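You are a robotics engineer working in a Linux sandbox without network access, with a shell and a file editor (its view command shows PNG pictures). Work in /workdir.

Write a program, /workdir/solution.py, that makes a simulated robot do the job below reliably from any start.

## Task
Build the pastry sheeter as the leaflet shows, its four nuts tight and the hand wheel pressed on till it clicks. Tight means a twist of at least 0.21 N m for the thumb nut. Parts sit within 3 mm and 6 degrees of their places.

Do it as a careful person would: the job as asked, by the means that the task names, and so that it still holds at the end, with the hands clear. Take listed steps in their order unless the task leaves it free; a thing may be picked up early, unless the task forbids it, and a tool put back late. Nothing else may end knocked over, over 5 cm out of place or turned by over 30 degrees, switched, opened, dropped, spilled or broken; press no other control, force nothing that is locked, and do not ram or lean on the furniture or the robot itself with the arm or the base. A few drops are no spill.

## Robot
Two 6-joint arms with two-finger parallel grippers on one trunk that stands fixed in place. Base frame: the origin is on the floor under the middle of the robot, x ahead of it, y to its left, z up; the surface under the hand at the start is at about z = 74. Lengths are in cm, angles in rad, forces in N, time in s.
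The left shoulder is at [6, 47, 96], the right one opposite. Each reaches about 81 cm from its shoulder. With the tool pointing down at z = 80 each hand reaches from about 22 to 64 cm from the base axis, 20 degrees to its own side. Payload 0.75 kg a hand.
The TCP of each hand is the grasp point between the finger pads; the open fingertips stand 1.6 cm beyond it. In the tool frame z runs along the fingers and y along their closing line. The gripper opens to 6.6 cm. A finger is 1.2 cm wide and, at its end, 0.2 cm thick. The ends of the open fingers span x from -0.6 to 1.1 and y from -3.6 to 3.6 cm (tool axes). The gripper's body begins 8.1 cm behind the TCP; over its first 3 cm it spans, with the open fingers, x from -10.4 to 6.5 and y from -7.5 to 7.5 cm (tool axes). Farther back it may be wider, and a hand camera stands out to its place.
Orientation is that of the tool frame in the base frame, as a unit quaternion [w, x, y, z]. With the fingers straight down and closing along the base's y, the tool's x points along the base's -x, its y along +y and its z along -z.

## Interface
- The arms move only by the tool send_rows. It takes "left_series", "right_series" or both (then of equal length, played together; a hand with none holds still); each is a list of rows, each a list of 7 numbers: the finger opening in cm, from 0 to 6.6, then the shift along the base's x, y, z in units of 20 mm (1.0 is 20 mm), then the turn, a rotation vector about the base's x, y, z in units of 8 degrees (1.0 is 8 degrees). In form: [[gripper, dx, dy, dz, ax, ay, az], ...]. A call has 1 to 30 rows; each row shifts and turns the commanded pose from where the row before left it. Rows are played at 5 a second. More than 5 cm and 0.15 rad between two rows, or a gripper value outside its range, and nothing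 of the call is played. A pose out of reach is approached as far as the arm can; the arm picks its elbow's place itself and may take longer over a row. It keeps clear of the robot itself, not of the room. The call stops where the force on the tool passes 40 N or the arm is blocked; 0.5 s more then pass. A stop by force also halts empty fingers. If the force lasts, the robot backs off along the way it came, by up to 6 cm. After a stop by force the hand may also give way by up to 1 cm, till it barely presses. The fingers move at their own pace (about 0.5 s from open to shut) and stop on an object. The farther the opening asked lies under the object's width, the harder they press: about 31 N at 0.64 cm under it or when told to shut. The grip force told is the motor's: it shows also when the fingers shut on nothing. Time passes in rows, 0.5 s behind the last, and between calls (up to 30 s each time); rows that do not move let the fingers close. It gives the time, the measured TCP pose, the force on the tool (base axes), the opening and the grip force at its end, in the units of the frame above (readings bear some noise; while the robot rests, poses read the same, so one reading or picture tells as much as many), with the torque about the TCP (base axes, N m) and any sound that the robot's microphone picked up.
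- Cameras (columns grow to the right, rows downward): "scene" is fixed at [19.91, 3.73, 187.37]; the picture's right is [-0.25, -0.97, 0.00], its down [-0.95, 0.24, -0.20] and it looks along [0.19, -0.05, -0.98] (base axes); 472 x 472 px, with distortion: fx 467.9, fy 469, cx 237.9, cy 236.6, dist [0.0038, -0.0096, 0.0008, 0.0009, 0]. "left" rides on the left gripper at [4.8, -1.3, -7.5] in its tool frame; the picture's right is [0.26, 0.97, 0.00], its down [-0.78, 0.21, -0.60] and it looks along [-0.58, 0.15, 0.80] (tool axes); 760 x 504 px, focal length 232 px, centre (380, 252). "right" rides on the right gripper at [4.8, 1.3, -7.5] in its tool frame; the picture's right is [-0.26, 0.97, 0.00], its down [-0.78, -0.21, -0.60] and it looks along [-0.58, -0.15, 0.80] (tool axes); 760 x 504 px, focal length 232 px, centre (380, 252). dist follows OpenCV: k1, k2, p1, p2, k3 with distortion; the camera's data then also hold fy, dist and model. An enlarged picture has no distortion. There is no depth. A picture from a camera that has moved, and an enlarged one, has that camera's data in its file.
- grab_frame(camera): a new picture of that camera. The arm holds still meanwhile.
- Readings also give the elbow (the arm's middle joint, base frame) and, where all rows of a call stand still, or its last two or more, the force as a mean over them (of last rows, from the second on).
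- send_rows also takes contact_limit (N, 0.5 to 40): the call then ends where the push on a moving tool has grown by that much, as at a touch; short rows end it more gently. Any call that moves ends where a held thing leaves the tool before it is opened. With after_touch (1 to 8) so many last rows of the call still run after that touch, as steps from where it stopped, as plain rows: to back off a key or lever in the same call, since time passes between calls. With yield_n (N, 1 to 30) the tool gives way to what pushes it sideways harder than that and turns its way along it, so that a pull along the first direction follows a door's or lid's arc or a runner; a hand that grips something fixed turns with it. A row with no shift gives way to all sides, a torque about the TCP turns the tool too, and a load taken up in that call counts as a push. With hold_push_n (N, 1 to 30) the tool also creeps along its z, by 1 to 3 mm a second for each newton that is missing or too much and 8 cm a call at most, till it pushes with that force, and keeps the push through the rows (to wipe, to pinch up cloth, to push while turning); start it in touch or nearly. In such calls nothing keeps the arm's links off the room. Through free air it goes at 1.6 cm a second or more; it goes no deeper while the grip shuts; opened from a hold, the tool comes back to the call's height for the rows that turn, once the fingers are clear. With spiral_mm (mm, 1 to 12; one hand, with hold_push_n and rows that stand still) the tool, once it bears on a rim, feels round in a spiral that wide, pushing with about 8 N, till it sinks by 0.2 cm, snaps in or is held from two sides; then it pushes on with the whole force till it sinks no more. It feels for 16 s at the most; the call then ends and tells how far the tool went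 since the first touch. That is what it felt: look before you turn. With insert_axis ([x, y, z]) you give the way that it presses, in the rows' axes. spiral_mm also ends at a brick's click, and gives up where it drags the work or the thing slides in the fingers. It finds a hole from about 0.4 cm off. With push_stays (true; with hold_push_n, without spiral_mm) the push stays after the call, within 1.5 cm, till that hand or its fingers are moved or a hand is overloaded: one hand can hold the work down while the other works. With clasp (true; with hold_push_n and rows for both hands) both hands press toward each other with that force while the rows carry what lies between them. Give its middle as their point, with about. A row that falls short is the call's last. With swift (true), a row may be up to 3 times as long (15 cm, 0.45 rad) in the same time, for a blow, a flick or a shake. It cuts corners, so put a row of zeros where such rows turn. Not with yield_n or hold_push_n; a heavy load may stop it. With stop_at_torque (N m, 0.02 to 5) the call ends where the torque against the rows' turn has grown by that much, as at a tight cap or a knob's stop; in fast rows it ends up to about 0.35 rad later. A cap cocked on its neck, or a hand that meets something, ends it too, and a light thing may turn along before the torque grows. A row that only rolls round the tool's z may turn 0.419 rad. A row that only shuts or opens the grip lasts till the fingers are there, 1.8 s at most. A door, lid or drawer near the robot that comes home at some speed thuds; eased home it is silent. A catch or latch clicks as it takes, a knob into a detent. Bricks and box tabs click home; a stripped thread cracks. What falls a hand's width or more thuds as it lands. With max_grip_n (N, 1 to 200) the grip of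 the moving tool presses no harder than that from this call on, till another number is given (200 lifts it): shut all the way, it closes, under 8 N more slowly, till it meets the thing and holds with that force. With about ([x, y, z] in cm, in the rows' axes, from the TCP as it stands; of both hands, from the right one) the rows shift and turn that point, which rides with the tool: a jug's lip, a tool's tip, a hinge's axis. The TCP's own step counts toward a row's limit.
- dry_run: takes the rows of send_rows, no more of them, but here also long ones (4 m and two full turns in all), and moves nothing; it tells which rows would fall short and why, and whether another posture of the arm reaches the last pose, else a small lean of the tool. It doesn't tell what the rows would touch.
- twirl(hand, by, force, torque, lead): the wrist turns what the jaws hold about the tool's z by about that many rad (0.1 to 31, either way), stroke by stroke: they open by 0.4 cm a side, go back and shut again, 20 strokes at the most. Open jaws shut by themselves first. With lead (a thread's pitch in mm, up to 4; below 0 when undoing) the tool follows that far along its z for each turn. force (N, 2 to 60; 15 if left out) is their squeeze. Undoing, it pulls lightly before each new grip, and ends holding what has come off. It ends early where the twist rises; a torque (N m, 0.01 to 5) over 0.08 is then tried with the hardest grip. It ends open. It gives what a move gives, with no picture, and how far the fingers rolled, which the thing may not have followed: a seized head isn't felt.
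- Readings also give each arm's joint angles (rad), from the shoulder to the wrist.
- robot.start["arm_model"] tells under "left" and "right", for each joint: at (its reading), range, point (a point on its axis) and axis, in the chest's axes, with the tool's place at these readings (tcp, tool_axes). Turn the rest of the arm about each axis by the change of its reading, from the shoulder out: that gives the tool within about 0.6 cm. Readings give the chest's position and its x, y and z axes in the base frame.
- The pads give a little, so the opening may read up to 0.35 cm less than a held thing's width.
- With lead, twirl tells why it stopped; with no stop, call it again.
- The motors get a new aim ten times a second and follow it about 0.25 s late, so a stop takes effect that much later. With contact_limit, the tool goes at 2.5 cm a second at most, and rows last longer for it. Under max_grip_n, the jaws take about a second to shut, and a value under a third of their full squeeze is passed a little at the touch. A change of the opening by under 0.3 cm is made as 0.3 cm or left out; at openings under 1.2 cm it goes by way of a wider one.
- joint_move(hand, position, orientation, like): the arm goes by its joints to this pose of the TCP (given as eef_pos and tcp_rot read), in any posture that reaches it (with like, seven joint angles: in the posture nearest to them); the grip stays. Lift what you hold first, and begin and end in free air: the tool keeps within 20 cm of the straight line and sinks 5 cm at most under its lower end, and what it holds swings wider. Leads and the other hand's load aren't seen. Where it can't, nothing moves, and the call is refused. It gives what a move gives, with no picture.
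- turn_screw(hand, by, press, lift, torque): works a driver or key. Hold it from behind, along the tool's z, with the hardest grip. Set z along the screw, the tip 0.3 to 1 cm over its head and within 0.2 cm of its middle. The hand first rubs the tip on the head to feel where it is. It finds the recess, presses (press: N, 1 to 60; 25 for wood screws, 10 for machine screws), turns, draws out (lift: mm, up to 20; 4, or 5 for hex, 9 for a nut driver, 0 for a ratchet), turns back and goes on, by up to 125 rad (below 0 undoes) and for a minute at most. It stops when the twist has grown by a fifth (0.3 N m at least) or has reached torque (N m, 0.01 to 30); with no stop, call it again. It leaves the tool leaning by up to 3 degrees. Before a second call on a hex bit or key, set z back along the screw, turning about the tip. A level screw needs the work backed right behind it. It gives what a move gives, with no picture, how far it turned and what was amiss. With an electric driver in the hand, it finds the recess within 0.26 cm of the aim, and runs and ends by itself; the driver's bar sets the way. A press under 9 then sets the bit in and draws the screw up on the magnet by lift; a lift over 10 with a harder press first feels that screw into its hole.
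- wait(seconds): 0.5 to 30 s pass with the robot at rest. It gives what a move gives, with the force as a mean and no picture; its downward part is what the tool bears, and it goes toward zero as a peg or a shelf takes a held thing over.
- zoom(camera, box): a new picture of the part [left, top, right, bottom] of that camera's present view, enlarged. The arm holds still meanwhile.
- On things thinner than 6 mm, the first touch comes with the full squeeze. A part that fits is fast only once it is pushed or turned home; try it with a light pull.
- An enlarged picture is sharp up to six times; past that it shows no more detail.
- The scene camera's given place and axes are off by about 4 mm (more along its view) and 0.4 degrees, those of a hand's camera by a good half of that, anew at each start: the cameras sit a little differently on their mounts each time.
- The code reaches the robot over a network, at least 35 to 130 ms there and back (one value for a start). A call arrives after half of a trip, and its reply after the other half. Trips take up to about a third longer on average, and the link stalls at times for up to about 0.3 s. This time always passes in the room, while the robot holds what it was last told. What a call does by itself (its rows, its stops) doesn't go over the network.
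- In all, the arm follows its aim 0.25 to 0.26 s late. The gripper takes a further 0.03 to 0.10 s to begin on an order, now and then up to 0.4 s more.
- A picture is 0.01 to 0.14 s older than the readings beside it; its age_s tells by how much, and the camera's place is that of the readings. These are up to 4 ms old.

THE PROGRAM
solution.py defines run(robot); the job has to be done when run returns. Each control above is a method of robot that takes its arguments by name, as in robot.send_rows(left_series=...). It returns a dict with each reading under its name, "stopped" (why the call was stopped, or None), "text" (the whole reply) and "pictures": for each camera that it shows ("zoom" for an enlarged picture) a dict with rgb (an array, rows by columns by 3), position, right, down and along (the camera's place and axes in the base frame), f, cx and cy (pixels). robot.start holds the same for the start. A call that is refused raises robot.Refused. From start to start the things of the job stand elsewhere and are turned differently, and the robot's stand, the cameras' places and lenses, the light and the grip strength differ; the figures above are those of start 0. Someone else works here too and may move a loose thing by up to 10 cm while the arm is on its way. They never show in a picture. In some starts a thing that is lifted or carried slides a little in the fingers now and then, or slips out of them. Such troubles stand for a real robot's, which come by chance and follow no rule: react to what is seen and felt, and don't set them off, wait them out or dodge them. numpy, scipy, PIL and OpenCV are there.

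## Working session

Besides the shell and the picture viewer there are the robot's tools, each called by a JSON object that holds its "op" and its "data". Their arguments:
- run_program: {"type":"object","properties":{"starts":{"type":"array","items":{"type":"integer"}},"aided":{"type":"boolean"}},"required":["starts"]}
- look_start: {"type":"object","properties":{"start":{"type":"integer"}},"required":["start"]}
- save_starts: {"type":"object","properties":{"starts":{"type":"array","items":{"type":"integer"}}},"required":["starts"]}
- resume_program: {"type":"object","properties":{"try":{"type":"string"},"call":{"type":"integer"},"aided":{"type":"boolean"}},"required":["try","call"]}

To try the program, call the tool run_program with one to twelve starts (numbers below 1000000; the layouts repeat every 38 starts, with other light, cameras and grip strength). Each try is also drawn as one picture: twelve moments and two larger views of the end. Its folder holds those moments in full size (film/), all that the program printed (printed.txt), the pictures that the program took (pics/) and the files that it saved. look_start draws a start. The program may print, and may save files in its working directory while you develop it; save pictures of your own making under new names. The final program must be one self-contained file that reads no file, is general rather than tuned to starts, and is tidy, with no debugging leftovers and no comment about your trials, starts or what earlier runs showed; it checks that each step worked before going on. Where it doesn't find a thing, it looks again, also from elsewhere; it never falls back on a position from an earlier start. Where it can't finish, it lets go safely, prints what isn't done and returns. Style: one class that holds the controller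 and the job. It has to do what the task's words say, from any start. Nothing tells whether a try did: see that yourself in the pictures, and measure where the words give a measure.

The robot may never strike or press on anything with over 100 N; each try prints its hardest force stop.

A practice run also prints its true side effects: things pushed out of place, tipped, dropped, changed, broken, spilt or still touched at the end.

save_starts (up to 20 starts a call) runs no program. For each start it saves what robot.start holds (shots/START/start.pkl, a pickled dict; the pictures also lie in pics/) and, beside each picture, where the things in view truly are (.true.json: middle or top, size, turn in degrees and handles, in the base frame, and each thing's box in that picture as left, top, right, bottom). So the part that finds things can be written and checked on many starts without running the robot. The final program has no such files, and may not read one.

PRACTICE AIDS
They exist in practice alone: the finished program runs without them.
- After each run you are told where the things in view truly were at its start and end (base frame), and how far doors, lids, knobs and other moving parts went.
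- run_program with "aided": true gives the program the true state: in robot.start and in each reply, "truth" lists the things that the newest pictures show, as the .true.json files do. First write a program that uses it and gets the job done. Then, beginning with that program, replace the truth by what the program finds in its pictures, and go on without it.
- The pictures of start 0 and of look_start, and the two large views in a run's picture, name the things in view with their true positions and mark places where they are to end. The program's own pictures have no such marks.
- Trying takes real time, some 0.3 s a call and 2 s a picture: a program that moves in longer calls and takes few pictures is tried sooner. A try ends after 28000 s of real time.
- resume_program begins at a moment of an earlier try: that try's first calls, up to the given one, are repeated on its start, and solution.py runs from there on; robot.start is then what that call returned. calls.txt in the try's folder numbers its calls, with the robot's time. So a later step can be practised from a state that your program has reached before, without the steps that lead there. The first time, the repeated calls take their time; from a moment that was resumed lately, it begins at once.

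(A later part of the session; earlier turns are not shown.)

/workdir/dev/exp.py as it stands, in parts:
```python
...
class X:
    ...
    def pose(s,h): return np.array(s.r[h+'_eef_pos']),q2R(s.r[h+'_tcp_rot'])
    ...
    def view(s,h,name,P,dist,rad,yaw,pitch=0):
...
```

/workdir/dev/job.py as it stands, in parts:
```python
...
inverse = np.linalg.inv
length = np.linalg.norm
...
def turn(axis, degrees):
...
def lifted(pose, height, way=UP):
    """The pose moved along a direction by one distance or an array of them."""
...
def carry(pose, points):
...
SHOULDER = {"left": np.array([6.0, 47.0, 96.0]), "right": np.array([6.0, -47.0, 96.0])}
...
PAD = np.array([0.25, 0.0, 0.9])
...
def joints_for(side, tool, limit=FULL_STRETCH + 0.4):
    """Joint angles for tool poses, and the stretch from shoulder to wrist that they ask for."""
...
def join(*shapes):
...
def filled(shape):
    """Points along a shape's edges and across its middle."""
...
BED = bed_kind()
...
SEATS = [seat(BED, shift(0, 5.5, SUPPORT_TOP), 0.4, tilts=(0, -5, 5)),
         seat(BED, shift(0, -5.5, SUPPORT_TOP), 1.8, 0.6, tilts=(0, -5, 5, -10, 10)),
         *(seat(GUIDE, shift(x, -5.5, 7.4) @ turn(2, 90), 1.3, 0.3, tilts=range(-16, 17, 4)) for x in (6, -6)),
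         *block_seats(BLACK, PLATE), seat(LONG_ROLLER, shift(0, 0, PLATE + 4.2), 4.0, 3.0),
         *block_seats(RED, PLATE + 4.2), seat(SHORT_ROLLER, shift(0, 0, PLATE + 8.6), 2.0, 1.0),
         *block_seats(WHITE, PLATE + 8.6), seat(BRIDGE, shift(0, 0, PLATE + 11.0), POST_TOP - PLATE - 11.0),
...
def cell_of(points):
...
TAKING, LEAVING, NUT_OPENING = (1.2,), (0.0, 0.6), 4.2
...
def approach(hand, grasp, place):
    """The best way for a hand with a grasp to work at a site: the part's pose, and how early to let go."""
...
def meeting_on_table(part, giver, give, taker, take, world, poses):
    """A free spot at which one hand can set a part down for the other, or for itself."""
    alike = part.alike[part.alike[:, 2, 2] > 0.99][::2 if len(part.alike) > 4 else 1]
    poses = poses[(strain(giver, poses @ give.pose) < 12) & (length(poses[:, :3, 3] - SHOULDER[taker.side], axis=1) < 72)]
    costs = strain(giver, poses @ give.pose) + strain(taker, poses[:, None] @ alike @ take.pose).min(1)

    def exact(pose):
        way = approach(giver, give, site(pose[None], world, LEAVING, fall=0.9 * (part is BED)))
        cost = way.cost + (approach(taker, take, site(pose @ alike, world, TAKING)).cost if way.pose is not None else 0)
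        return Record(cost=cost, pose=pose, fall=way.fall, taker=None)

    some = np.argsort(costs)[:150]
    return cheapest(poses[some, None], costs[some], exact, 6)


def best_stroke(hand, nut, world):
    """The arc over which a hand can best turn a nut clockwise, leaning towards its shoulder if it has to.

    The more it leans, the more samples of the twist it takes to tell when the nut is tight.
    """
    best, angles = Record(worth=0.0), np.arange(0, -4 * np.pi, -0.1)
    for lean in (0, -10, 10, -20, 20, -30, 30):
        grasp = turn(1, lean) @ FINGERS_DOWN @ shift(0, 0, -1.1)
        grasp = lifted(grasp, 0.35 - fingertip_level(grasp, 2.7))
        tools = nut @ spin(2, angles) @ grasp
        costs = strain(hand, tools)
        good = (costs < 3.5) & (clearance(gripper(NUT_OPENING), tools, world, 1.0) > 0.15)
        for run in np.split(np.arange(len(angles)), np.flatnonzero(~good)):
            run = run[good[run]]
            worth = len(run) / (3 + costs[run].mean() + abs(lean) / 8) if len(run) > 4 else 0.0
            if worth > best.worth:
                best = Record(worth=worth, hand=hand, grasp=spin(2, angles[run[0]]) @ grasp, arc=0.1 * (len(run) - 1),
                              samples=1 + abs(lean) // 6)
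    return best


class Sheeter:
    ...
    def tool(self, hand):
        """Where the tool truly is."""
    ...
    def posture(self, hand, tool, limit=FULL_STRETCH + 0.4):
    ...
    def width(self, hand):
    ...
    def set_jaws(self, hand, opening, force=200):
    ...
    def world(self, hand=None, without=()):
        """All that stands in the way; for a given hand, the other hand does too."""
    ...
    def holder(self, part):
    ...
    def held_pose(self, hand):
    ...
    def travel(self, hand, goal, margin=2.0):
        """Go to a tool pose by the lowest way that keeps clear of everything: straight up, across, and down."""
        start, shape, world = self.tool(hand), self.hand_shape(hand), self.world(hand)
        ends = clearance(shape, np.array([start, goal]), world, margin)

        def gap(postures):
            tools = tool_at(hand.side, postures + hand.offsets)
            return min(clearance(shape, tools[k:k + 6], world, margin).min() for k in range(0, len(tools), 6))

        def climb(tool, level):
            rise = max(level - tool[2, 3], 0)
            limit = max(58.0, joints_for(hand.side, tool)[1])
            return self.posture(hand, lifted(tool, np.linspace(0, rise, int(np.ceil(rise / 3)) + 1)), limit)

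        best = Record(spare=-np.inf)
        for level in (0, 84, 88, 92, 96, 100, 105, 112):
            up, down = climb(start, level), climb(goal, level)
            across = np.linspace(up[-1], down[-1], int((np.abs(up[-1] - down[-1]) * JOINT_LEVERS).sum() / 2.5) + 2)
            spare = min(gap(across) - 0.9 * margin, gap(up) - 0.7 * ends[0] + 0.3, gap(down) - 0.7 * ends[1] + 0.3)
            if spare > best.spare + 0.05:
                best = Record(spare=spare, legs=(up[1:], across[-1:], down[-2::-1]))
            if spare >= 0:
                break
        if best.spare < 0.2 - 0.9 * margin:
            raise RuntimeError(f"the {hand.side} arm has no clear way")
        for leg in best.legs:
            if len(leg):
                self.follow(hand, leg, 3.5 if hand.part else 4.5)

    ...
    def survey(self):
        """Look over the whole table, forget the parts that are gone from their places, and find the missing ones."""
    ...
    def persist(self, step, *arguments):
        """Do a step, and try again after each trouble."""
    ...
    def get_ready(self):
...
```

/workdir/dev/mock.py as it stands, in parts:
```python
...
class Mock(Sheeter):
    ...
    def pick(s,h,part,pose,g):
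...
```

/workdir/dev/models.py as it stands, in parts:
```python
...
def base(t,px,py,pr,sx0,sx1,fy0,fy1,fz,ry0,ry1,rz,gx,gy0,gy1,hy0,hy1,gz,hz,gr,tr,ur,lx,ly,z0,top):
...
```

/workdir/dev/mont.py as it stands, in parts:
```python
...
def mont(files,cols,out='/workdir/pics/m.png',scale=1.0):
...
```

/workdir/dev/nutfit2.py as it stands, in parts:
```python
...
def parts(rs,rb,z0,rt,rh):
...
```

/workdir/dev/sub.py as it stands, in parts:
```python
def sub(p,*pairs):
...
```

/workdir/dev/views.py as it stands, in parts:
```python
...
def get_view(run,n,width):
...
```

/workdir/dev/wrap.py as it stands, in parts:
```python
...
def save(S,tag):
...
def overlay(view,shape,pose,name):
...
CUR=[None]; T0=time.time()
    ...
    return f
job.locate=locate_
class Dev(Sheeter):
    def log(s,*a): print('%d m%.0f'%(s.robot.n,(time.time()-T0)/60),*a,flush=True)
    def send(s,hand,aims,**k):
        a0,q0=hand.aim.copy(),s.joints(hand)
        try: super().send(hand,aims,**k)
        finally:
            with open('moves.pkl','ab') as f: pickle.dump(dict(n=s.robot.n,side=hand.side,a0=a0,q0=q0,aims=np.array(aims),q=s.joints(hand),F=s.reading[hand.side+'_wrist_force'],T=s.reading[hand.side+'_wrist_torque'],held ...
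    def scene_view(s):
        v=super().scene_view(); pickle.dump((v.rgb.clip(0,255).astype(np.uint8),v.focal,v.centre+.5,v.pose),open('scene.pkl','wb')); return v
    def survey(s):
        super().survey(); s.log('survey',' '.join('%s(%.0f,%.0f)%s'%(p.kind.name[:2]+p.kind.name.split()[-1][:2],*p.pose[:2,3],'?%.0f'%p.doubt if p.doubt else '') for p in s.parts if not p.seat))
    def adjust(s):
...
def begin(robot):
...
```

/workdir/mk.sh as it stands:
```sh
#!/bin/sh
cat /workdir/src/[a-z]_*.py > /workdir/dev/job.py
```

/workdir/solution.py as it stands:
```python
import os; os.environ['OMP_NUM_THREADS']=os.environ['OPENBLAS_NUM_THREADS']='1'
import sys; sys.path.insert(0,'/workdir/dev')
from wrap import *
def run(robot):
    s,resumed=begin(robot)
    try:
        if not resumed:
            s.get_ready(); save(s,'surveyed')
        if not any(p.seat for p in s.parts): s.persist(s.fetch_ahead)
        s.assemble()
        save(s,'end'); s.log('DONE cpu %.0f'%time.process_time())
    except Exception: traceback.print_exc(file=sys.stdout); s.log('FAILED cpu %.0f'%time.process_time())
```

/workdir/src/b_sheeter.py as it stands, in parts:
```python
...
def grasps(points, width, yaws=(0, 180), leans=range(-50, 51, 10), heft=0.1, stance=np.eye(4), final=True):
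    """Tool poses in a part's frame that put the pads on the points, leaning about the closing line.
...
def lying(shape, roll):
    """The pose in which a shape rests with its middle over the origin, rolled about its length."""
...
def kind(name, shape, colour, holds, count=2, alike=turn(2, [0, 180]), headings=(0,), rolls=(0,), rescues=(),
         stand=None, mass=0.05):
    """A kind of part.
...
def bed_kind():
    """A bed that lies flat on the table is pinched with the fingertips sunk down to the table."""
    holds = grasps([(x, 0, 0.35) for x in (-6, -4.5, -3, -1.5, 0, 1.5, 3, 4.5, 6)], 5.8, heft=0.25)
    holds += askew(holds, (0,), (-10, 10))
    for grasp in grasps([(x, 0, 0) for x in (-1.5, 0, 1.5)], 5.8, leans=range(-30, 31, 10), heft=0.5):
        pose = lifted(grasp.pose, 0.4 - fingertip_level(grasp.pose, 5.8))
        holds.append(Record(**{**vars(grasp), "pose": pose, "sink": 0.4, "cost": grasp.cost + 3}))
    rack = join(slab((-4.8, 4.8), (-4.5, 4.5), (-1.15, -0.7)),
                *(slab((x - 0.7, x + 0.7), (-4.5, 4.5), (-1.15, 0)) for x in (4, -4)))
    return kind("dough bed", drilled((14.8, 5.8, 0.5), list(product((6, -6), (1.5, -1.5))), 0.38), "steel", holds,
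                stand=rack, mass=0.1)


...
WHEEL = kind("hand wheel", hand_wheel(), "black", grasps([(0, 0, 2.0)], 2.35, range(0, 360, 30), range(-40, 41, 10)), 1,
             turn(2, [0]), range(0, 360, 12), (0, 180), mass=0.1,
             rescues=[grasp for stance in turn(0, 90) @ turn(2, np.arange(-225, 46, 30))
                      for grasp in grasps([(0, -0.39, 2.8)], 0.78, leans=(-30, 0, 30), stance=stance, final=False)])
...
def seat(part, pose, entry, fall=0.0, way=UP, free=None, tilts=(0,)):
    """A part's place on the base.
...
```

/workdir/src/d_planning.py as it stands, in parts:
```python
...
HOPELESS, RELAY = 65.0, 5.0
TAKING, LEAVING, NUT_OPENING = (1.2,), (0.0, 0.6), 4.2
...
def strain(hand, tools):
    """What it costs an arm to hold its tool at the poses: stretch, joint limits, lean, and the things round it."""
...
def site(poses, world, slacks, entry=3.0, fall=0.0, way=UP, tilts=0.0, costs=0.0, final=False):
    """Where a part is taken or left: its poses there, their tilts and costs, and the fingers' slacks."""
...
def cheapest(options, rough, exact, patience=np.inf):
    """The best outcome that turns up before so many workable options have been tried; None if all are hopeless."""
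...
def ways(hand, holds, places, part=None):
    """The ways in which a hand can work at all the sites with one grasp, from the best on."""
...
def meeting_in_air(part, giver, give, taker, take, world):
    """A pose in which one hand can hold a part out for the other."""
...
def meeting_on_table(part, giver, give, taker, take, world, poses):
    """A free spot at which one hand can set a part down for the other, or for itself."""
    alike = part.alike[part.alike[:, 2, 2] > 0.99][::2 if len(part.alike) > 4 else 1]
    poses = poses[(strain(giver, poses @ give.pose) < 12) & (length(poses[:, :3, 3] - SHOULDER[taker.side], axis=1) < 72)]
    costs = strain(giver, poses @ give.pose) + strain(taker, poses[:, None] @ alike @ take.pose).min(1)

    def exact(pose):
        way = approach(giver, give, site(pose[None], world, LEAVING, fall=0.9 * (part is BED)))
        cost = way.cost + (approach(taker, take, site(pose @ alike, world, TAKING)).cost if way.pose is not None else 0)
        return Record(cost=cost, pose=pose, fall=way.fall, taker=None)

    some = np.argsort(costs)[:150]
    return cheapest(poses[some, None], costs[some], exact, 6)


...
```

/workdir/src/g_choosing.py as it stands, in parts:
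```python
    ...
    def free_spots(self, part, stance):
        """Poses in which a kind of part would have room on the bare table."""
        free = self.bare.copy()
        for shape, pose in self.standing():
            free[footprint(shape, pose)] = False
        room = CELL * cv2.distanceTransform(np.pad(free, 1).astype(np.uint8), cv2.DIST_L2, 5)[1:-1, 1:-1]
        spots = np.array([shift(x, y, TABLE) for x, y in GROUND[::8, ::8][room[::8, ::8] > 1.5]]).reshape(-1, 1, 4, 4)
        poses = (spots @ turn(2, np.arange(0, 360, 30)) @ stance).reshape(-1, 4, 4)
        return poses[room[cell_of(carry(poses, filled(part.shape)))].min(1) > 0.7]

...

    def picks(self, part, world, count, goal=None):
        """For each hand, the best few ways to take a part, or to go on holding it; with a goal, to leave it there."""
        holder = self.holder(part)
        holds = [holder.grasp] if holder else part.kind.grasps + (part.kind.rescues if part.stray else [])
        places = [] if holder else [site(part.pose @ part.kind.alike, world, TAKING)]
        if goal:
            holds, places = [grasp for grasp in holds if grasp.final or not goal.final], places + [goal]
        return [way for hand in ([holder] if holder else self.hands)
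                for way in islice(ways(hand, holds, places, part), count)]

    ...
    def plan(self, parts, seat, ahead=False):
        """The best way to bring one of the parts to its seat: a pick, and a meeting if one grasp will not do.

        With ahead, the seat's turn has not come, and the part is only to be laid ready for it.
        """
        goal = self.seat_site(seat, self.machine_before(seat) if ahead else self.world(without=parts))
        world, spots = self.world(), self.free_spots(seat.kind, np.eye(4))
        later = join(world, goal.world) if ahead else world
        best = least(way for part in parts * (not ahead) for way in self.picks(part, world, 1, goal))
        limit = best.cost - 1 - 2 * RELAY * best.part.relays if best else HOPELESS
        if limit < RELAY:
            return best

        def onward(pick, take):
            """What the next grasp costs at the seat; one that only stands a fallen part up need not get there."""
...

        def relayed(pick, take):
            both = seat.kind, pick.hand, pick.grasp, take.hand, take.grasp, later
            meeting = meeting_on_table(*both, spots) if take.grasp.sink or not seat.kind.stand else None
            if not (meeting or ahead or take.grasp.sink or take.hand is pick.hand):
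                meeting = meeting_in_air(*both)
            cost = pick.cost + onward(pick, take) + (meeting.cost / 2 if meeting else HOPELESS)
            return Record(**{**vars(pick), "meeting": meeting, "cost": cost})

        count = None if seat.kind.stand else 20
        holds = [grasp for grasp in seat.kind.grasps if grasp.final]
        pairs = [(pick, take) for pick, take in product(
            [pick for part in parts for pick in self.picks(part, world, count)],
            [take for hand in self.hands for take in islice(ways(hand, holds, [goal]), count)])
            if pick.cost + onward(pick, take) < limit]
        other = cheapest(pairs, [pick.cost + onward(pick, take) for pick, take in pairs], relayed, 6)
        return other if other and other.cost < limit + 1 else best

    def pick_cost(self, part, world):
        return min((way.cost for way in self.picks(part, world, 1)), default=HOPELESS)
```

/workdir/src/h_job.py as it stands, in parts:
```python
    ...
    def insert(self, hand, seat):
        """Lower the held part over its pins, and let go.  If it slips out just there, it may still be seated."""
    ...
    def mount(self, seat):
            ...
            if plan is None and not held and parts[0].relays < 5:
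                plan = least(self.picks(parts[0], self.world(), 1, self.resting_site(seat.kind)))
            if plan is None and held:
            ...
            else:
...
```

```bash
cd /workdir; export OMP_NUM_THREADS=1 OPENBLAS_NUM_THREADS=1; python3 - <<'E'
import sys; sys.path.insert(0,'/workdir/dev')
from sub import sub
sub('b_sheeter.py',
('''"sink": 0.4, "cost": grasp.cost + 3}))''','''"sink": 0.4, "cost": grasp.cost + 3 + 20 * pose[0, 2] ** 2}))'''),
(('    rescues = fallen(lying(shape, 180), holds) + fallen(lying(shape, 0, 90)','    return kind("thumb'),'''    rescues = (fallen(lying(shape, 180), holds) + fallen(lying(shape, 0, 90), grasps([(0, 0, 1.4)], 2.75))
               + fallen(lying(shape, 90), grasps([(0, 0.25, 1.4)], 1.5)))
'''))
sub('g_choosing.py',
(('        poses = (spots @ turn(2, np.arange','    def picks('),'''        stances = stance @ part.alike[::len(part.alike) // 4 or 1] if abs(stance[2, 2]) < 0.5 else stance[None]
        poses = (spots @ turn(2, np.arange(0, 360, 30)) @ stances[:, None, None]).reshape(-1, 4, 4)
        return poses[room[cell_of(carry(poses, filled(part.shape)))].min(1) > 0.7]

    def resting_site(self, part):
        """Some free places on the table for a part; the more central and the nearer to upright, the better."""
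        hand, poses, costs = self.holder(part), [], []
        for stance in part.kind.stances[bool(part.kind.stand):]:
            spots, same = self.free_spots(part.kind, stance), stance @ part.kind.alike
            awkward = np.maximum(24 - length(spots[:, :2, 3] - self.base[:2, 3], axis=1), 0)
            awkward += strain(hand, spots @ hand.grasp.pose) if hand else 0
            for y in (-28, 0, 28):
                near = spots[np.argsort(length(spots[:, :2, 3] - (35, y), axis=1) + 2 * awkward)[:40]]
                poses += list(near)
                costs += list(np.abs(near[:, 1, 3]) / 10 + 15 * (1 - stance[2, 2]) - 10 * np.abs(same[:, 2, 0]).max())
        if not poses:
            raise RuntimeError(f"there is no room for the {part.kind.name}")
        return site(np.array(poses), self.world(), LEAVING, fall=1.5, costs=np.array(costs))

'''),
('''        world, spots = self.world(), self.free_spots(seat.kind, np.eye(4))
''',''),
('''        later = join(''','''        world = self.world()
        later = join('''),
(('        def onward(','    def pick_cost('),'''        def relayed(pick, take):
            both = seat.kind, pick.hand, pick.grasp, take.hand, take.grasp, later
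            meeting = meeting_on_table(*both, spots) if take.grasp.sink or not seat.kind.stand else None
            if not (meeting or ahead or take.grasp.sink or take.hand is pick.hand):
                meeting = meeting_in_air(*both)
            cost = pick.cost + RELAY + take.cost + (meeting.cost / 2 if meeting else HOPELESS)
            return Record(**{**vars(pick), "meeting": meeting, "cost": cost})

        stances = seat.kind.stances[bool(seat.kind.stand):][:None if parts[0].stray and seat.kind is not WHEEL else 1]
        spots = np.concatenate([self.free_spots(seat.kind, stance) for stance in stances])
        count = None if seat.kind.stand else 40 if parts[0].stray else 20
        holds = [grasp for grasp in seat.kind.grasps if grasp.final]
        pairs = [(pick, take) for pick, take in product(
            [pick for part in parts for pick in self.picks(part, world, count)],
            [take for hand in self.hands for take in islice(ways(hand, holds, [goal]), count)])
            if pick.cost + RELAY + take.cost < limit]
        other = cheapest(pairs, [pick.cost + RELAY + take.cost for pick, take in pairs], relayed, 6)
        return other if other and other.cost < limit + 1 else best

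'''))
sub('d_planning.py',
('''    poses = poses[(strain(giver''','''    for tools in (give.pose[None], alike @ take.pose):
        slopes = poses[:, 2] @ tools
        poses = poses[((np.abs(slopes[..., 1]) < 0.5) & (slopes[..., 2] < -0.45)).any(0)]
    poses = poses[(strain(giver'''),
('''take.pose).min(1)

''','''take.pose).min(1)
    costs += 6 * (poses[:, 2, 2] < 0.5)

'''),
('return Record(cost=cost, pose=pose, fall=way.fall','return Record(cost=cost + 6 * (pose[2, 2] < 0.5), pose=pose, fall=way.fall'))
sub('h_job.py',('self.resting_site(hand.part.kind, hand.grasp.pose[:3, 1]))','self.resting_site(hand.part))'),('self.resting_site(seat.kind)','self.resting_site(parts[0])'))
E
./mk.sh; cd dev; FALL=0.5 SHOW=60 timeout 570 python3 mock.py 1-2 5-8 2>&1 | sed 's/ | /\n   /g' | grep -v "loro\|shro\|brpl" | cut -c1-150
```

```text
1 BAD 82s: 0dobe@r0(65,9) c0 FAIL is out of reach (65,9)
   1dobe c0 FAIL is out of reach (65,9)
   2dogu@r90(47,6) c11 l+0.0/+80*~ >Ar+0.0/-10
   3dogu@r90(66,-16) c29 r-0.0/+63~ >Al-2.0/+50
   4blbl@r90(59,-29) c18 r+1.6/+52~ >T(57,-50) r+0.0/+0
   5blbl@r90(40,-34) c23 r+0.0/+50~ >T(41,-35 r90) r-1.6/-40
   7rebl@r90(29,-27) c7 r+3.0/+90~ >T(33,0 r90) r+0.0/-45 12s
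   8rebl@r90(33,-35) c17 r-1.6/+90~ >T(65,-40 r90) r+0.0/-45
   10whbl@r180(33,-37) c15 r-1.6/+35~ >T(32,1 r90) l+0.0/-50~ >Ar-3.2/-10 21s
   11whbl@r90(34,-41) c13 r+1.6/+90~ >Al-3.2/+45
   15thnu@r90(31,-11) c15 r-0.0/+90~ >T(47,-48 r90) r+0.0/-50 STROKE30/2.0
   16thnu@r90(63,-30) c33 r-0.0/+90~ >T(42,-32 r90) r+0.0/-50
2 BAD 63s: 0dobe c19 l+6.0/-20 >Ar+0.0/+30 32s
   1dobe@r0(67,32) c9 l-1.5/+20
   5blbl@r90(60,-34) c17 r+3.0/+90~ >Al+0.0/-20
   8rebl@r90(29,-30) c7 r+0.0/-50
   15thnu@r180(43,9) c15 l-0.0/+15~ >Ar+0.0/+35 STROKE20/2.1
   17hawh@r180(75,-44) c0 FAIL is out of reach (75,-44)
5 BAD 71s: 0dobe@r0(65,16) c0 FAIL is out of reach (65,16)
   1dobe@r0(65,16) c0 FAIL is out of reach (65,16)
   2dogu@r90(57,-38) c10 r+0.0/+90~ >T(34,-2 r90) l+0.0/+90~ >Ar+0.0/+15* 10s
   4blbl@r90(59,-33) c26 r+0.0/+83~ >T(65,-49 r90) r+0.0/-30
   5blbl@r90(31,-41) c14 r+3.2/-50 >T(57,-50) r+0.0/+0
   10whbl@r90(33,-52) c15 r-3.0/+90~ >T(29,6 r90) l+3.2/-50~ >Ar-3.2/+10 21s
   11whbl@r180(35,-53) c21 r+3.2/-0~ >Al-3.2/+50
   13thnu@r180(28,-7) c14 l-0.0/-10~ >Ar+0.0/-15
   15thnu@r90(58,1) c20 l-0.0/+90~ >T(36,12 r90) r+0.0/-50 8s
   16thnu@r90(57,-9) c0 FAIL is out of reach (57,-9)
6 ok 50s: 3dogu@r90(64,-16) c18 r+0.0/+70~ >Al+0.0/+10*
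   4blbl@r90(28,-11) c31 r+3.0/+90~ >Al+0.0/+40 d59.2
   7rebl@r90(41,-12) c8 r+0.0/-40
   13thnu@r180(43,25) c13 l-0.0/+0~ >Ar+0.0/+20
   14thnu@r90(31,9) c13 l-0.0/+80~ >T(31,26 r90) l+0.0/-50
   16thnu@r90(27,-3) c15 r-0.0/+90~ >T(30,-21 r90) r+0.0/-50
7 BAD 41s: 1dobe@r0(65,4) c0 FAIL is out of reach (65,4)
   5blbl@r90(34,-21) c21 r-1.6/+90~ >T(59,-27 r90) r+0.0/-40
   8rebl@r90(48,-17) c23 r+0.0/+83~ >T(55,-22 r90) r-1.6/+45
   10whbl@r90(34,-36) c11 r-1.6/+90~ >Al-3.2/+10
   11whbl@r90(39,-45) c17 r-1.6/+90~ >T(53,-18 r90) r-3.2/+50
   13thnu@r90(27,3) c9 l+0.0/-50
   17hawh@r180(70,-37) c0 FAIL is out of reach (70,-37)
8 BAD 57s: 2dogu@r90(48,-18) c11 r+0.0/+90~ >Al+0.0/+25* FAIL the right arm has no clear way
   4blbl@r90(54,-1) c0 FAIL is out of reach (54,-1) 15s
   5blbl c0 FAIL is out of reach (54,-1) 13s
   8rebl@r90(28,-25) c9 r+0.0/-50
   11whbl@r90(30,-42) c12 r+1.6/+90~ >Al-3.2/+10
   14thnu@r180(46,14) c13 l-0.0/+0~ >Ar+0.0/+15
   15thnu@r180(25,-13) c14 r-0.0/+5~ >Al+0.0/+20
   16thnu@r90(57,13) c33 l-0.0/+90~ >T(56,36 r90) l+0.0/-50
   17hawh@r180(59,-36) c0 FAIL is out of reach (59,-36)
```

```bash
cd /workdir; export OMP_NUM_THREADS=1 OPENBLAS_NUM_THREADS=1; python3 - <<'E'
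import sys; sys.path.insert(0,'/workdir/dev')
from sub import sub
sub('d_planning.py',
(('    costs = strain(giver, poses @ give.pose) + strain(taker, poses[:, None]','def best_stroke('),'''    risks = 6 * (poses[:, 2, 2] < 0.5) + np.maximum(poses[:, 0, 3] - 54, 0) / 2
    costs = risks + strain(giver, poses @ give.pose) + strain(taker, poses[:, None] @ alike @ take.pose).min(1)

    def exact(k):
        way = approach(giver, give, site(poses[k, None], world, LEAVING, fall=0.9 * (part is BED)))
        onward = approach(taker, take, site(poses[k] @ alike, world, TAKING)).cost if way.pose is not None else 0
        return Record(cost=risks[k] + way.cost + onward, pose=poses[k], fall=way.fall, taker=None)

    some = np.argsort(costs)[:150]
    return cheapest(some[:, None], costs[some], exact, 6)


'''))
sub('e_motion.py',
('''by the lowest way that keeps clear of everything: straight up, across, and down."""''','''by the lowest way that keeps clear of everything: up, across, and down.

        A hand that is hemmed in first draws back, along its fingers or towards its shoulder.
        """'''),
(('        def climb(','            across ='),'''        def climb(tool, level, back=np.zeros(3)):
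            rise = max(level - tool[2, 3] - back[2], 0)
            tools = lifted(tool, np.linspace(0, 1, int(length(back) / 2.5) + 1), back)
            tools = np.r_[tools[:-1], lifted(tools[-1], np.linspace(0, rise, int(np.ceil(rise / 3)) + 1))]
            return self.posture(hand, tools, max(58.0, joints_for(hand.side, tool)[1]))

        best, home = Record(spare=-np.inf), (SHOULDER[hand.side] - start[:3, 3]) * (0.15, 0.15, 0)
        for back, level in product((np.zeros(3), -7 * start[:3, 2], home), (0, 84, 88, 92, 96, 100, 105, 112)):
            up, down = climb(start, level, back), climb(goal, level)
'''),
('            if spare >= 0:\n','            if spare >= 0 or level == 112 and best.spare > -0.4 * margin:\n'))
sub('/workdir/dev/wrap.py',
('job.locate=locate_','''job.locate=locate_
_make_out=job.make_out
def make_out_(view,part,centre,radius,world):
    t=time.process_time(); f=_make_out(view,part,centre,radius,world); S=CUR[0]
    if S:
        print('    %d MAKE_OUT %s r%.0f sc %.2f n %d at %s up %.0f/%.0f %.0fs'%(S.robot.n,part.name[:9],radius,f.score,f.seen,f.pose[:3,3].round(1),*np.degrees(np.arccos(f.pose[2,[2,0]])),time.process_time()-t))
        overlay(view,part.shape,f.pose,'%04d_make_out'%S.robot.n)
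        pickle.dump((view.rgb,view.focal,view.centre+.5,view.pose,view.blockers,part.name,centre,radius,world),open('ov/%04d_mo.pkl'%S.robot.n,'wb'))
    return f
job.make_out=make_out_'''),
("""open('scene.pkl','wb'))""","""open('scene_%04d.pkl'%s.robot.n,'wb'))"""),
("'?%.0f'%p.doubt if p.doubt else '') for p in s.parts if not p.seat))","('?%.0f'%p.doubt if p.doubt else '')+('r%.0f'%np.degrees(np.arccos(min(1,p.pose[2,2]))) if p.stray else '')) for p in s.parts if not p.seat and not any(p is q for q in before)))"),
("super().survey(); s.log","before=list(s.parts); super().survey(); s.log"))
open('/workdir/dev/main_drop.py','w').write('''import os; os.environ['OMP_NUM_THREADS']=os.environ['OPENBLAS_NUM_THREADS']='1'
import sys; sys.path.insert(0,'/workdir/dev')
from wrap import *
P_DROP=0.45
class Dropper(Dev):
    due=None
    def send(s,hand,aims,**k):
        who=[f.name for f in traceback.extract_stack()]
        if hand.part and s.due is not None and ('travel' in who or who[-4]=='pick' and 'slide' in who) and 'recover' not in who:
            if len(aims)>s.due:
                n,s.due=s.due,None
                if n: super().send(hand,aims[:n])
                s.log('INJECT',hand.part.kind.name,(s.held_pose(hand)[:3,3]-(0,0,74)).round(),'base',carry(inverse(s.base),s.held_pose(hand)[None,:3,3])[0].round())
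                hand.opening=min(6.6,s.width(hand)+.7); super().send(hand,[hand.aim]*2); s.set_jaws(hand,0.0); super().send(hand,[hand.aim]*4)
                raise RuntimeError('injected')
            s.due-=len(aims)
        super().send(hand,aims,**k)
def run(robot):
    s,resumed=begin(robot); s.__class__=Dropper; rng=np.random.default_rng(int(time.time()*1e3)%10**6)
    try:
        s.get_ready(); save(s,'surveyed'); s.persist(s.fetch_ahead)
        for seat in SEATS[:13]+SEATS[17:]+SEATS[13:17]:
            s.due=int(3+rng.exponential(14)) if rng.random()<P_DROP else None
            try: s.persist(s.mount,seat)
            except (RuntimeError,LookupError) as e:
                s.log('FAILED seat',seat.kind.name,repr(e))
                if seat.kind.name not in('dough guide','hand wheel') or any(h.part for h in s.hands): raise
        save(s,'end'); s.log('DONE cpu %.0f'%time.process_time())
    except Exception: traceback.print_exc(file=sys.stdout); s.log('FAILED cpu %.0f'%time.process_time())
''')
E
./mk.sh; cp dev/main_drop.py solution.py; cd dev; FALL=0.5 SHOW=60 timeout 570 python3 mock.py 8 2>&1 | cut -c1-150; python3 - <<'E'
import sys; sys.path.insert(0,'/workdir/dev')
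from views import *
import job,wrap
from mont import mont
run='036_start5'
L=[l for l in open(f'/workdir/runs/{run}/log.txt') if 'sight dough' in l or 'make_out' in l]
print(''.join(L)[-900:])
ims=[]
for n in sorted(set(int(l.split()[0]) for l in L))[-3:]:
    v=get_view(run,n,6.6); s=v.s; c=carry(v.tool,PAD[None])[0]; t=time.time()
    near=[p for p in s.parts if p.kind is BED and length((p.pose[:3,3]-c)[:2])<9]
    for h in s.hands: h.part=None
    f=wrap._make_out(v,BED,c,3.0,s.world(without=near)); print(n,f.score,f.pose[:3,3],np.degrees(np.arccos(f.pose[2,2])),time.time()-t)
    os.chdir('/tmp'); overlay(v,BED.shape,f.pose,'t%d'%n); ims.append('/tmp/ov/t%d.jpg'%n)
mont(ims,3,scale=.6)
E
```

```text
8 BAD 61s: 2dogu@r90(48,-18) c11 r+0.0/+90~ >Al+0.0/+25* | 4blbl@r90(54,-1) c0 FAIL is out of reach (54,-1) 15s | 5blbl c0 FAIL is out of reach (54,-1
    54 sight dough bed sc 0.88 n 128 mm[-0.2  1.7 -2. ] deg[-0.1  0.2 -0.1]
    56 sight dough bed sc 0.84 n 118 mm[0.1 0.1 0.1] deg[ 0.  -0.1 -0. ]
    67 sight dough bed sc 0.73 n 205 mm[-0.4  1.1  2. ] deg[ 0.2  0.3 -0. ]
    69 sight dough bed sc 0.73 n 206 mm[-0.3 -0.1  0.3] deg[ 0.1 -0.2  0.1]
    92 sight dough bed sc 0.81 n 208 mm[-0.4 -2.  -2. ] deg[ 0.1  0.  -0.1]
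    94 sight dough bed sc 0.78 n 206 mm[-0.1  0.  -0.2] deg[ 0.1  0.2 -0. ]
    115 sight dough bed sc 0.42 n 195 mm[ 1.4 -2.7 -0.4] deg[ 0.1  0.1 -0.6]
    117 sight dough bed sc 0.39 n 177 mm[ 0.5 -0.1  0.7] deg[0.2 0.  0.1]
    134 sight dough bed sc 0.43 n 202 mm[4.7 2.2 1.4] deg[-0.1 -0.3 -0.9]
    136 sight dough bed sc 0.37 n 190 mm[ 0.6  0.2 -0.5] deg[ 0.2 -0.2 -0.3]

117 0.7710218721175714 [46.03 -0.57 75.  ] 7.305645982248759 0.9953169822692871
134 0.7761805865127909 [46.03 -0.57 74.97] 7.163073049693997 1.0759596824645996
136 0.7482346544533168 [46.02 -0.55 74.99] 7.104275601883817 1.0277659893035889
```

View /workdir/pics/m.png

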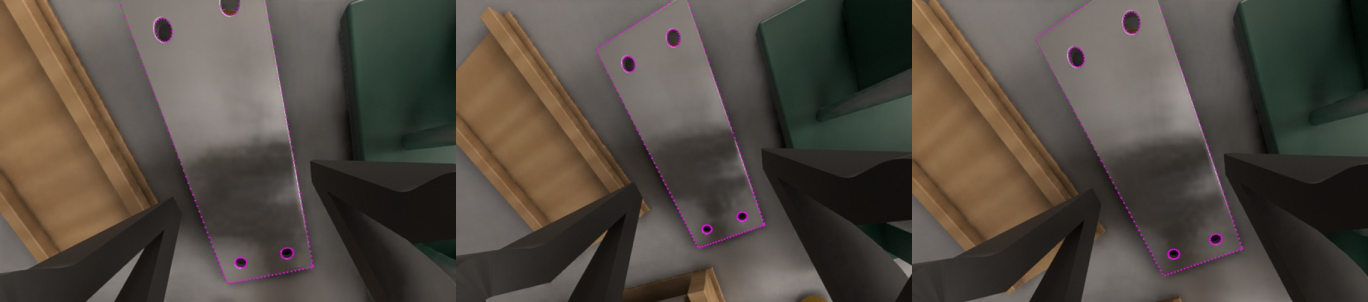

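{"op": "run_program", "data": {"starts": [1,15,16,17]}}

```text
start 1: the program ran to its end; ended at 887 s after 512 calls; force stops 10, the hardest at 40 N; side effects: sh drive is still touched; picture: runs/037_start1/film.png
truly, at the start (base frame, cm): sheeter base middle [47.0, -12.5, 81.1], turned -90.0 degrees; black bearing block middle [53.7, -27.6, 76.1], turned 102.0 degrees; black bearing block middle [33.2, -32.1, 76.1], turned -94.0 degrees; red bearing block middle [32.8, -27.1, 76.2], turned -75.0 degrees; red bearing block middle [33.5, -37.3, 76.2], turned -98.0 degrees; white bearing block middle [32.7, -43.7, 75.2], turned -80.0 degrees; white bearing block middle [36.9, -52.6, 75.2], turned -97.0 degrees; long-axle roller middle [31.0, 13.6, 77.0], turned -174.0 degrees; short-axle roller middle [38.4, 15.9, 77.0], turned -174.0 degrees; steel dough bed middle [47.3, 14.7, 75.4], turned -87.0 degrees; yellow dough guide middle [48.2, 2.3, 74.9], turned -53.0 degrees; steel dough bed middle [56.3, 15.1, 75.4], turned -87.0 degrees; yellow dough guide middle [62.8, -17.8, 74.9], turned -15.0 degrees; bridge plate middle [47.2, -43.8, 75.5], turned -90.0 degrees; thumb nut middle [62.6, -8.1, 74.7], turned 150.0 degrees; thumb nut middle [27.5, -6.5, 74.7], turned -89.0 degrees
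truly, at the end (base frame, cm): sheeter base middle [47.0, -12.5, 81.1], turned -90.0 degrees; black bearing block middle [46.9, -3.8, 77.5], turned -90.0 degrees; black bearing block middle [47.0, -21.3, 77.5], turned -90.0 degrees; red bearing block middle [32.8, -27.1, 76.2], turned -75.0 degrees; red bearing block middle [33.4, -37.6, 76.2], turned -102.0 degrees; white bearing block middle [32.7, -43.7, 75.2], turned -80.0 degrees; white bearing block middle [36.9, -52.6, 75.2], turned -97.0 degrees; long-axle roller middle [30.0, 10.9, 88.0], turned -142.0 degrees; short-axle roller middle [37.9, 15.1, 77.0], turned -173.0 degrees; steel dough bed middle [41.5, -12.5, 81.2], turned -90.0 degrees; yellow dough guide middle [41.6, -6.5, 82.4], turned 90.0 degrees; steel dough bed middle [52.5, -12.5, 81.2], turned -90.0 degrees; yellow dough guide middle [41.5, -18.6, 82.4], turned -90.0 degrees; bridge plate middle [47.2, -43.8, 75.5], turned -90.0 degrees; thumb nut middle [31.6, -1.0, 74.7], turned -138.0 degrees; thumb nut middle [27.5, -6.5, 74.7], turned -89.0 degrees

start 15: the program did not end by itself; ended at 652 s after 380 calls; force stops 1, the hardest at 45 N; side effects: lat over1 broken; picture: runs/037_start15/film.png
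truly, at the start (base frame, cm): sheeter base middle [46.1, -0.3, 81.1], turned -87.0 degrees; black bearing block middle [28.7, -13.5, 76.1], turned -93.0 degrees; black bearing block middle [27.2, -18.1, 76.1], turned -91.0 degrees; red bearing block middle [28.2, -23.4, 76.2], turned -87.0 degrees; red bearing block middle [25.8, -28.0, 76.2], turned -82.0 degrees; white bearing block middle [26.4, -32.6, 75.2], turned -88.0 degrees; white bearing block middle [28.5, -36.9, 75.2], turned -88.0 degrees; long-axle roller middle [28.2, 28.7, 77.0], turned -180.0 degrees; short-axle roller middle [35.8, 30.2, 77.0], turned -180.0 degrees; steel dough bed middle [44.7, 23.7, 75.4], turned -93.0 degrees; yellow dough guide middle [56.9, -27.1, 74.9], turned 143.0 degrees; steel dough bed middle [53.7, 23.3, 75.4], turned -93.0 degrees; yellow dough guide middle [52.4, -19.7, 74.9], turned 32.0 degrees; bridge plate middle [39.9, -26.3, 75.5], turned -84.0 degrees; thumb nut middle [24.1, 5.8, 74.7], turned -102.0 degrees; thumb nut middle [29.2, -8.3, 74.7], turned -150.0 degrees
truly, at the end (base frame, cm): sheeter base middle [46.1, -0.3, 81.1], turned -87.0 degrees; black bearing block middle [28.9, -12.3, 76.1], turned -119.0 degrees; black bearing block middle [24.2, -13.7, 75.0], turned -119.0 degrees; red bearing block middle [28.2, -23.4, 76.2], turned -87.0 degrees; red bearing block middle [25.8, -28.0, 76.2], turned -82.0 degrees; white bearing block middle [26.4, -32.6, 75.2], turned -88.0 degrees; white bearing block middle [28.5, -36.9, 75.2], turned -88.0 degrees; long-axle roller middle [28.2, 28.7, 77.0], turned -180.0 degrees; short-axle roller middle [35.8, 30.2, 77.0], turned -180.0 degrees; steel dough bed middle [51.6, 0.0, 81.2], turned -87.0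 degrees; yellow dough guide middle [41.0, -6.5, 82.4], turned 93.0 degrees; steel dough bed middle [40.6, -0.6, 81.2], turned -87.0 degrees; yellow dough guide middle [40.3, 0.4, 82.2], turned 25.0 degrees; bridge plate middle [39.9, -26.3, 75.5], turned -84.0 degrees; thumb nut middle [24.1, 5.8, 74.7], turned -102.0 degrees; thumb nut middle [29.2, -8.3, 74.7], turned -150.0 degrees

start 16: the program ran to its end; ended at 1846 s after 1287 calls; force stops 0; side effects: none; picture: runs/037_start16/film.png
truly, at the start (base frame, cm): sheeter base middle [47.0, 7.5, 81.1], turned -90.0 degrees; black bearing block middle [31.7, -7.9, 76.1], turned -76.0 degrees; black bearing block middle [31.4, -13.2, 76.1], turned -98.0 degrees; red bearing block middle [33.2, -17.6, 76.2], turned -96.0 degrees; red bearing block middle [30.6, -24.7, 76.2], turned -91.0 degrees; white bearing block middle [56.5, -14.0, 75.2], turned -60.0 degrees; white bearing block middle [32.3, -30.2, 75.2], turned 79.0 degrees; long-axle roller middle [31.3, 36.5, 77.0], turned 173.0 degrees; short-axle roller middle [39.0, 37.1, 77.0], turned 173.0 degrees; steel dough bed middle [52.0, 30.5, 75.4], turned -97.0 degrees; yellow dough guide middle [62.9, 5.8, 74.9], turned 143.0 degrees; steel dough bed middle [60.9, 29.4, 75.4], turned -97.0 degrees; yellow dough guide middle [67.2, -33.1, 74.9], turned 78.0 degrees; bridge plate middle [44.6, -19.6, 75.5], turned -86.0 degrees; thumb nut middle [28.9, 4.0, 74.7], turned -147.0 degrees; thumb nut middle [33.5, -1.1, 74.7], turned 1.0 degrees
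truly, at the end (base frame, cm): sheeter base middle [47.0, 7.5, 81.1], turned -90.0 degrees; black bearing block middle [47.1, -1.2, 77.5], turned 90.0 degrees; black bearing block middle [47.0, 16.4, 77.5], turned 90.0 degrees; red bearing block middle [47.0, 16.4, 81.8], turned 90.0 degrees; red bearing block middle [47.1, -1.2, 81.8], turned 90.0 degrees; white bearing block middle [47.1, -1.2, 85.2], turned -90.0 degrees; long-axle roller middle [47.1, 6.1, 79.6], turned 0.0 degrees; short-axle roller middle [47.0, 7.6, 84.0], turned 0.0 degrees; steel dough bed middle [52.5, 7.5, 81.2], turned -90.0 degrees; yellow dough guide middle [66.7, 5.2, 74.9], turned 46.0 degrees; steel dough bed middle [41.5, 7.5, 81.2], turned 91.0 degrees; yellow dough guide middle [67.2, -33.1, 74.9], turned 78.0 degrees; bridge plate middle [47.0, 7.5, 87.9], turned 90.0 degrees; thumb nut middle [49.8, -1.3, 88.5], turned 162.0 degrees; thumb nut middle [44.2, -1.3, 88.5], turned -16.0 degrees; thumb nut middle [49.8, 16.3, 88.5], turned -13.0 degrees

start 17: the program ran to its end; ended at 336 s after 227 calls; force stops 0; side effects: none; picture: runs/037_start17/film.png
truly, at the start (base frame, cm): sheeter base middle [48.6, 2.5, 81.1], turned 96.0 degrees; black bearing block middle [31.0, -12.9, 76.1], turned 103.0 degrees; black bearing block middle [27.0, -17.9, 76.1], turned -83.0 degrees; red bearing block middle [27.7, -22.6, 76.2], turned -98.0 degrees; red bearing block middle [27.6, -28.5, 76.2], turned -86.0 degrees; white bearing block middle [27.8, -32.7, 75.2], turned -94.0 degrees; white bearing block middle [28.2, -38.0, 75.2], turned -74.0 degrees; long-axle roller middle [25.5, 25.6, 77.0], turned -176.0 degrees; short-axle roller middle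 [33.0, 27.6, 77.0], turned -176.0 degrees; steel dough bed middle [45.8, 30.7, 75.4], turned -90.0 degrees; yellow dough guide middle [32.9, -4.4, 74.9], turned -46.0 degrees; steel dough bed middle [54.8, 30.8, 75.4], turned -90.0 degrees; yellow dough guide middle [52.4, -34.0, 74.9], turned -136.0 degrees; bridge plate middle [39.5, -28.9, 75.5], turned -87.0 degrees; thumb nut middle [27.7, 8.8, 74.7], turned 27.0 degrees; thumb nut middle [31.9, 3.1, 74.7], turned -72.0 degrees
truly, at the end (base frame, cm): sheeter base middle [48.6, 2.5, 81.1], turned 96.0 degrees; black bearing block middle [31.0, -12.9, 76.1], turned 103.0 degrees; black bearing block middle [27.0, -17.9, 76.1], turned -83.0 degrees; red bearing block middle [27.7, -22.6, 76.2], turned -98.0 degrees; red bearing block middle [27.6, -28.5, 76.2], turned -86.0 degrees; white bearing block middle [27.8, -32.7, 75.2], turned -94.0 degrees; white bearing block middle [28.2, -38.0, 75.2], turned -74.0 degrees; long-axle roller middle [25.5, 25.6, 77.0], turned -176.0 degrees; short-axle roller middle [33.0, 27.6, 77.0], turned -176.0 degrees; steel dough bed middle [48.6, 3.3, 75.6], turned -84.0 degrees; yellow dough guide middle [32.9, -4.4, 74.9], turned -46.0 degrees; steel dough bed middle [54.8, 30.8, 75.4], turned -90.0 degrees; yellow dough guide middle [52.4, -34.0, 74.9], turned -136.0 degrees; bridge plate middle [39.5, -28.9, 75.5], turned -87.0 degrees; thumb nut middle [27.7, 8.8, 74.7], turned 27.0 degrees; thumb nut middle [31.9, 3.1, 74.7], turned -72.0 degrees
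```

```bash
cd /workdir; cat > dev/ev.sh <<'E'
#!/bin/sh
for d in /workdir/runs/$1*; do echo "== $(basename $d)"; grep 'trouble\|HEARD\|STOP\|SHORT\|SEEK\|DONE\|FAILED\|Error\|INJECT\|MAKE_OUT\|survey.*r[0-9]' $d/log.txt | grep -v 'sank and bears\|raise \|injected\|thud\|trouble: stopped' | sed 's/send_rows stopped in//; s/  */ /g; s/; the commanded.*//' | cut -c1-${2:-110} | uniq -c | sed 's/^ *1 *//' | head -${3:-30}; done
E
dev/ev.sh 037 100 45; cat runs/037_start15/printed.txt | tail -3
```

```text
bash: dev/ev.sh: Permission denied
```

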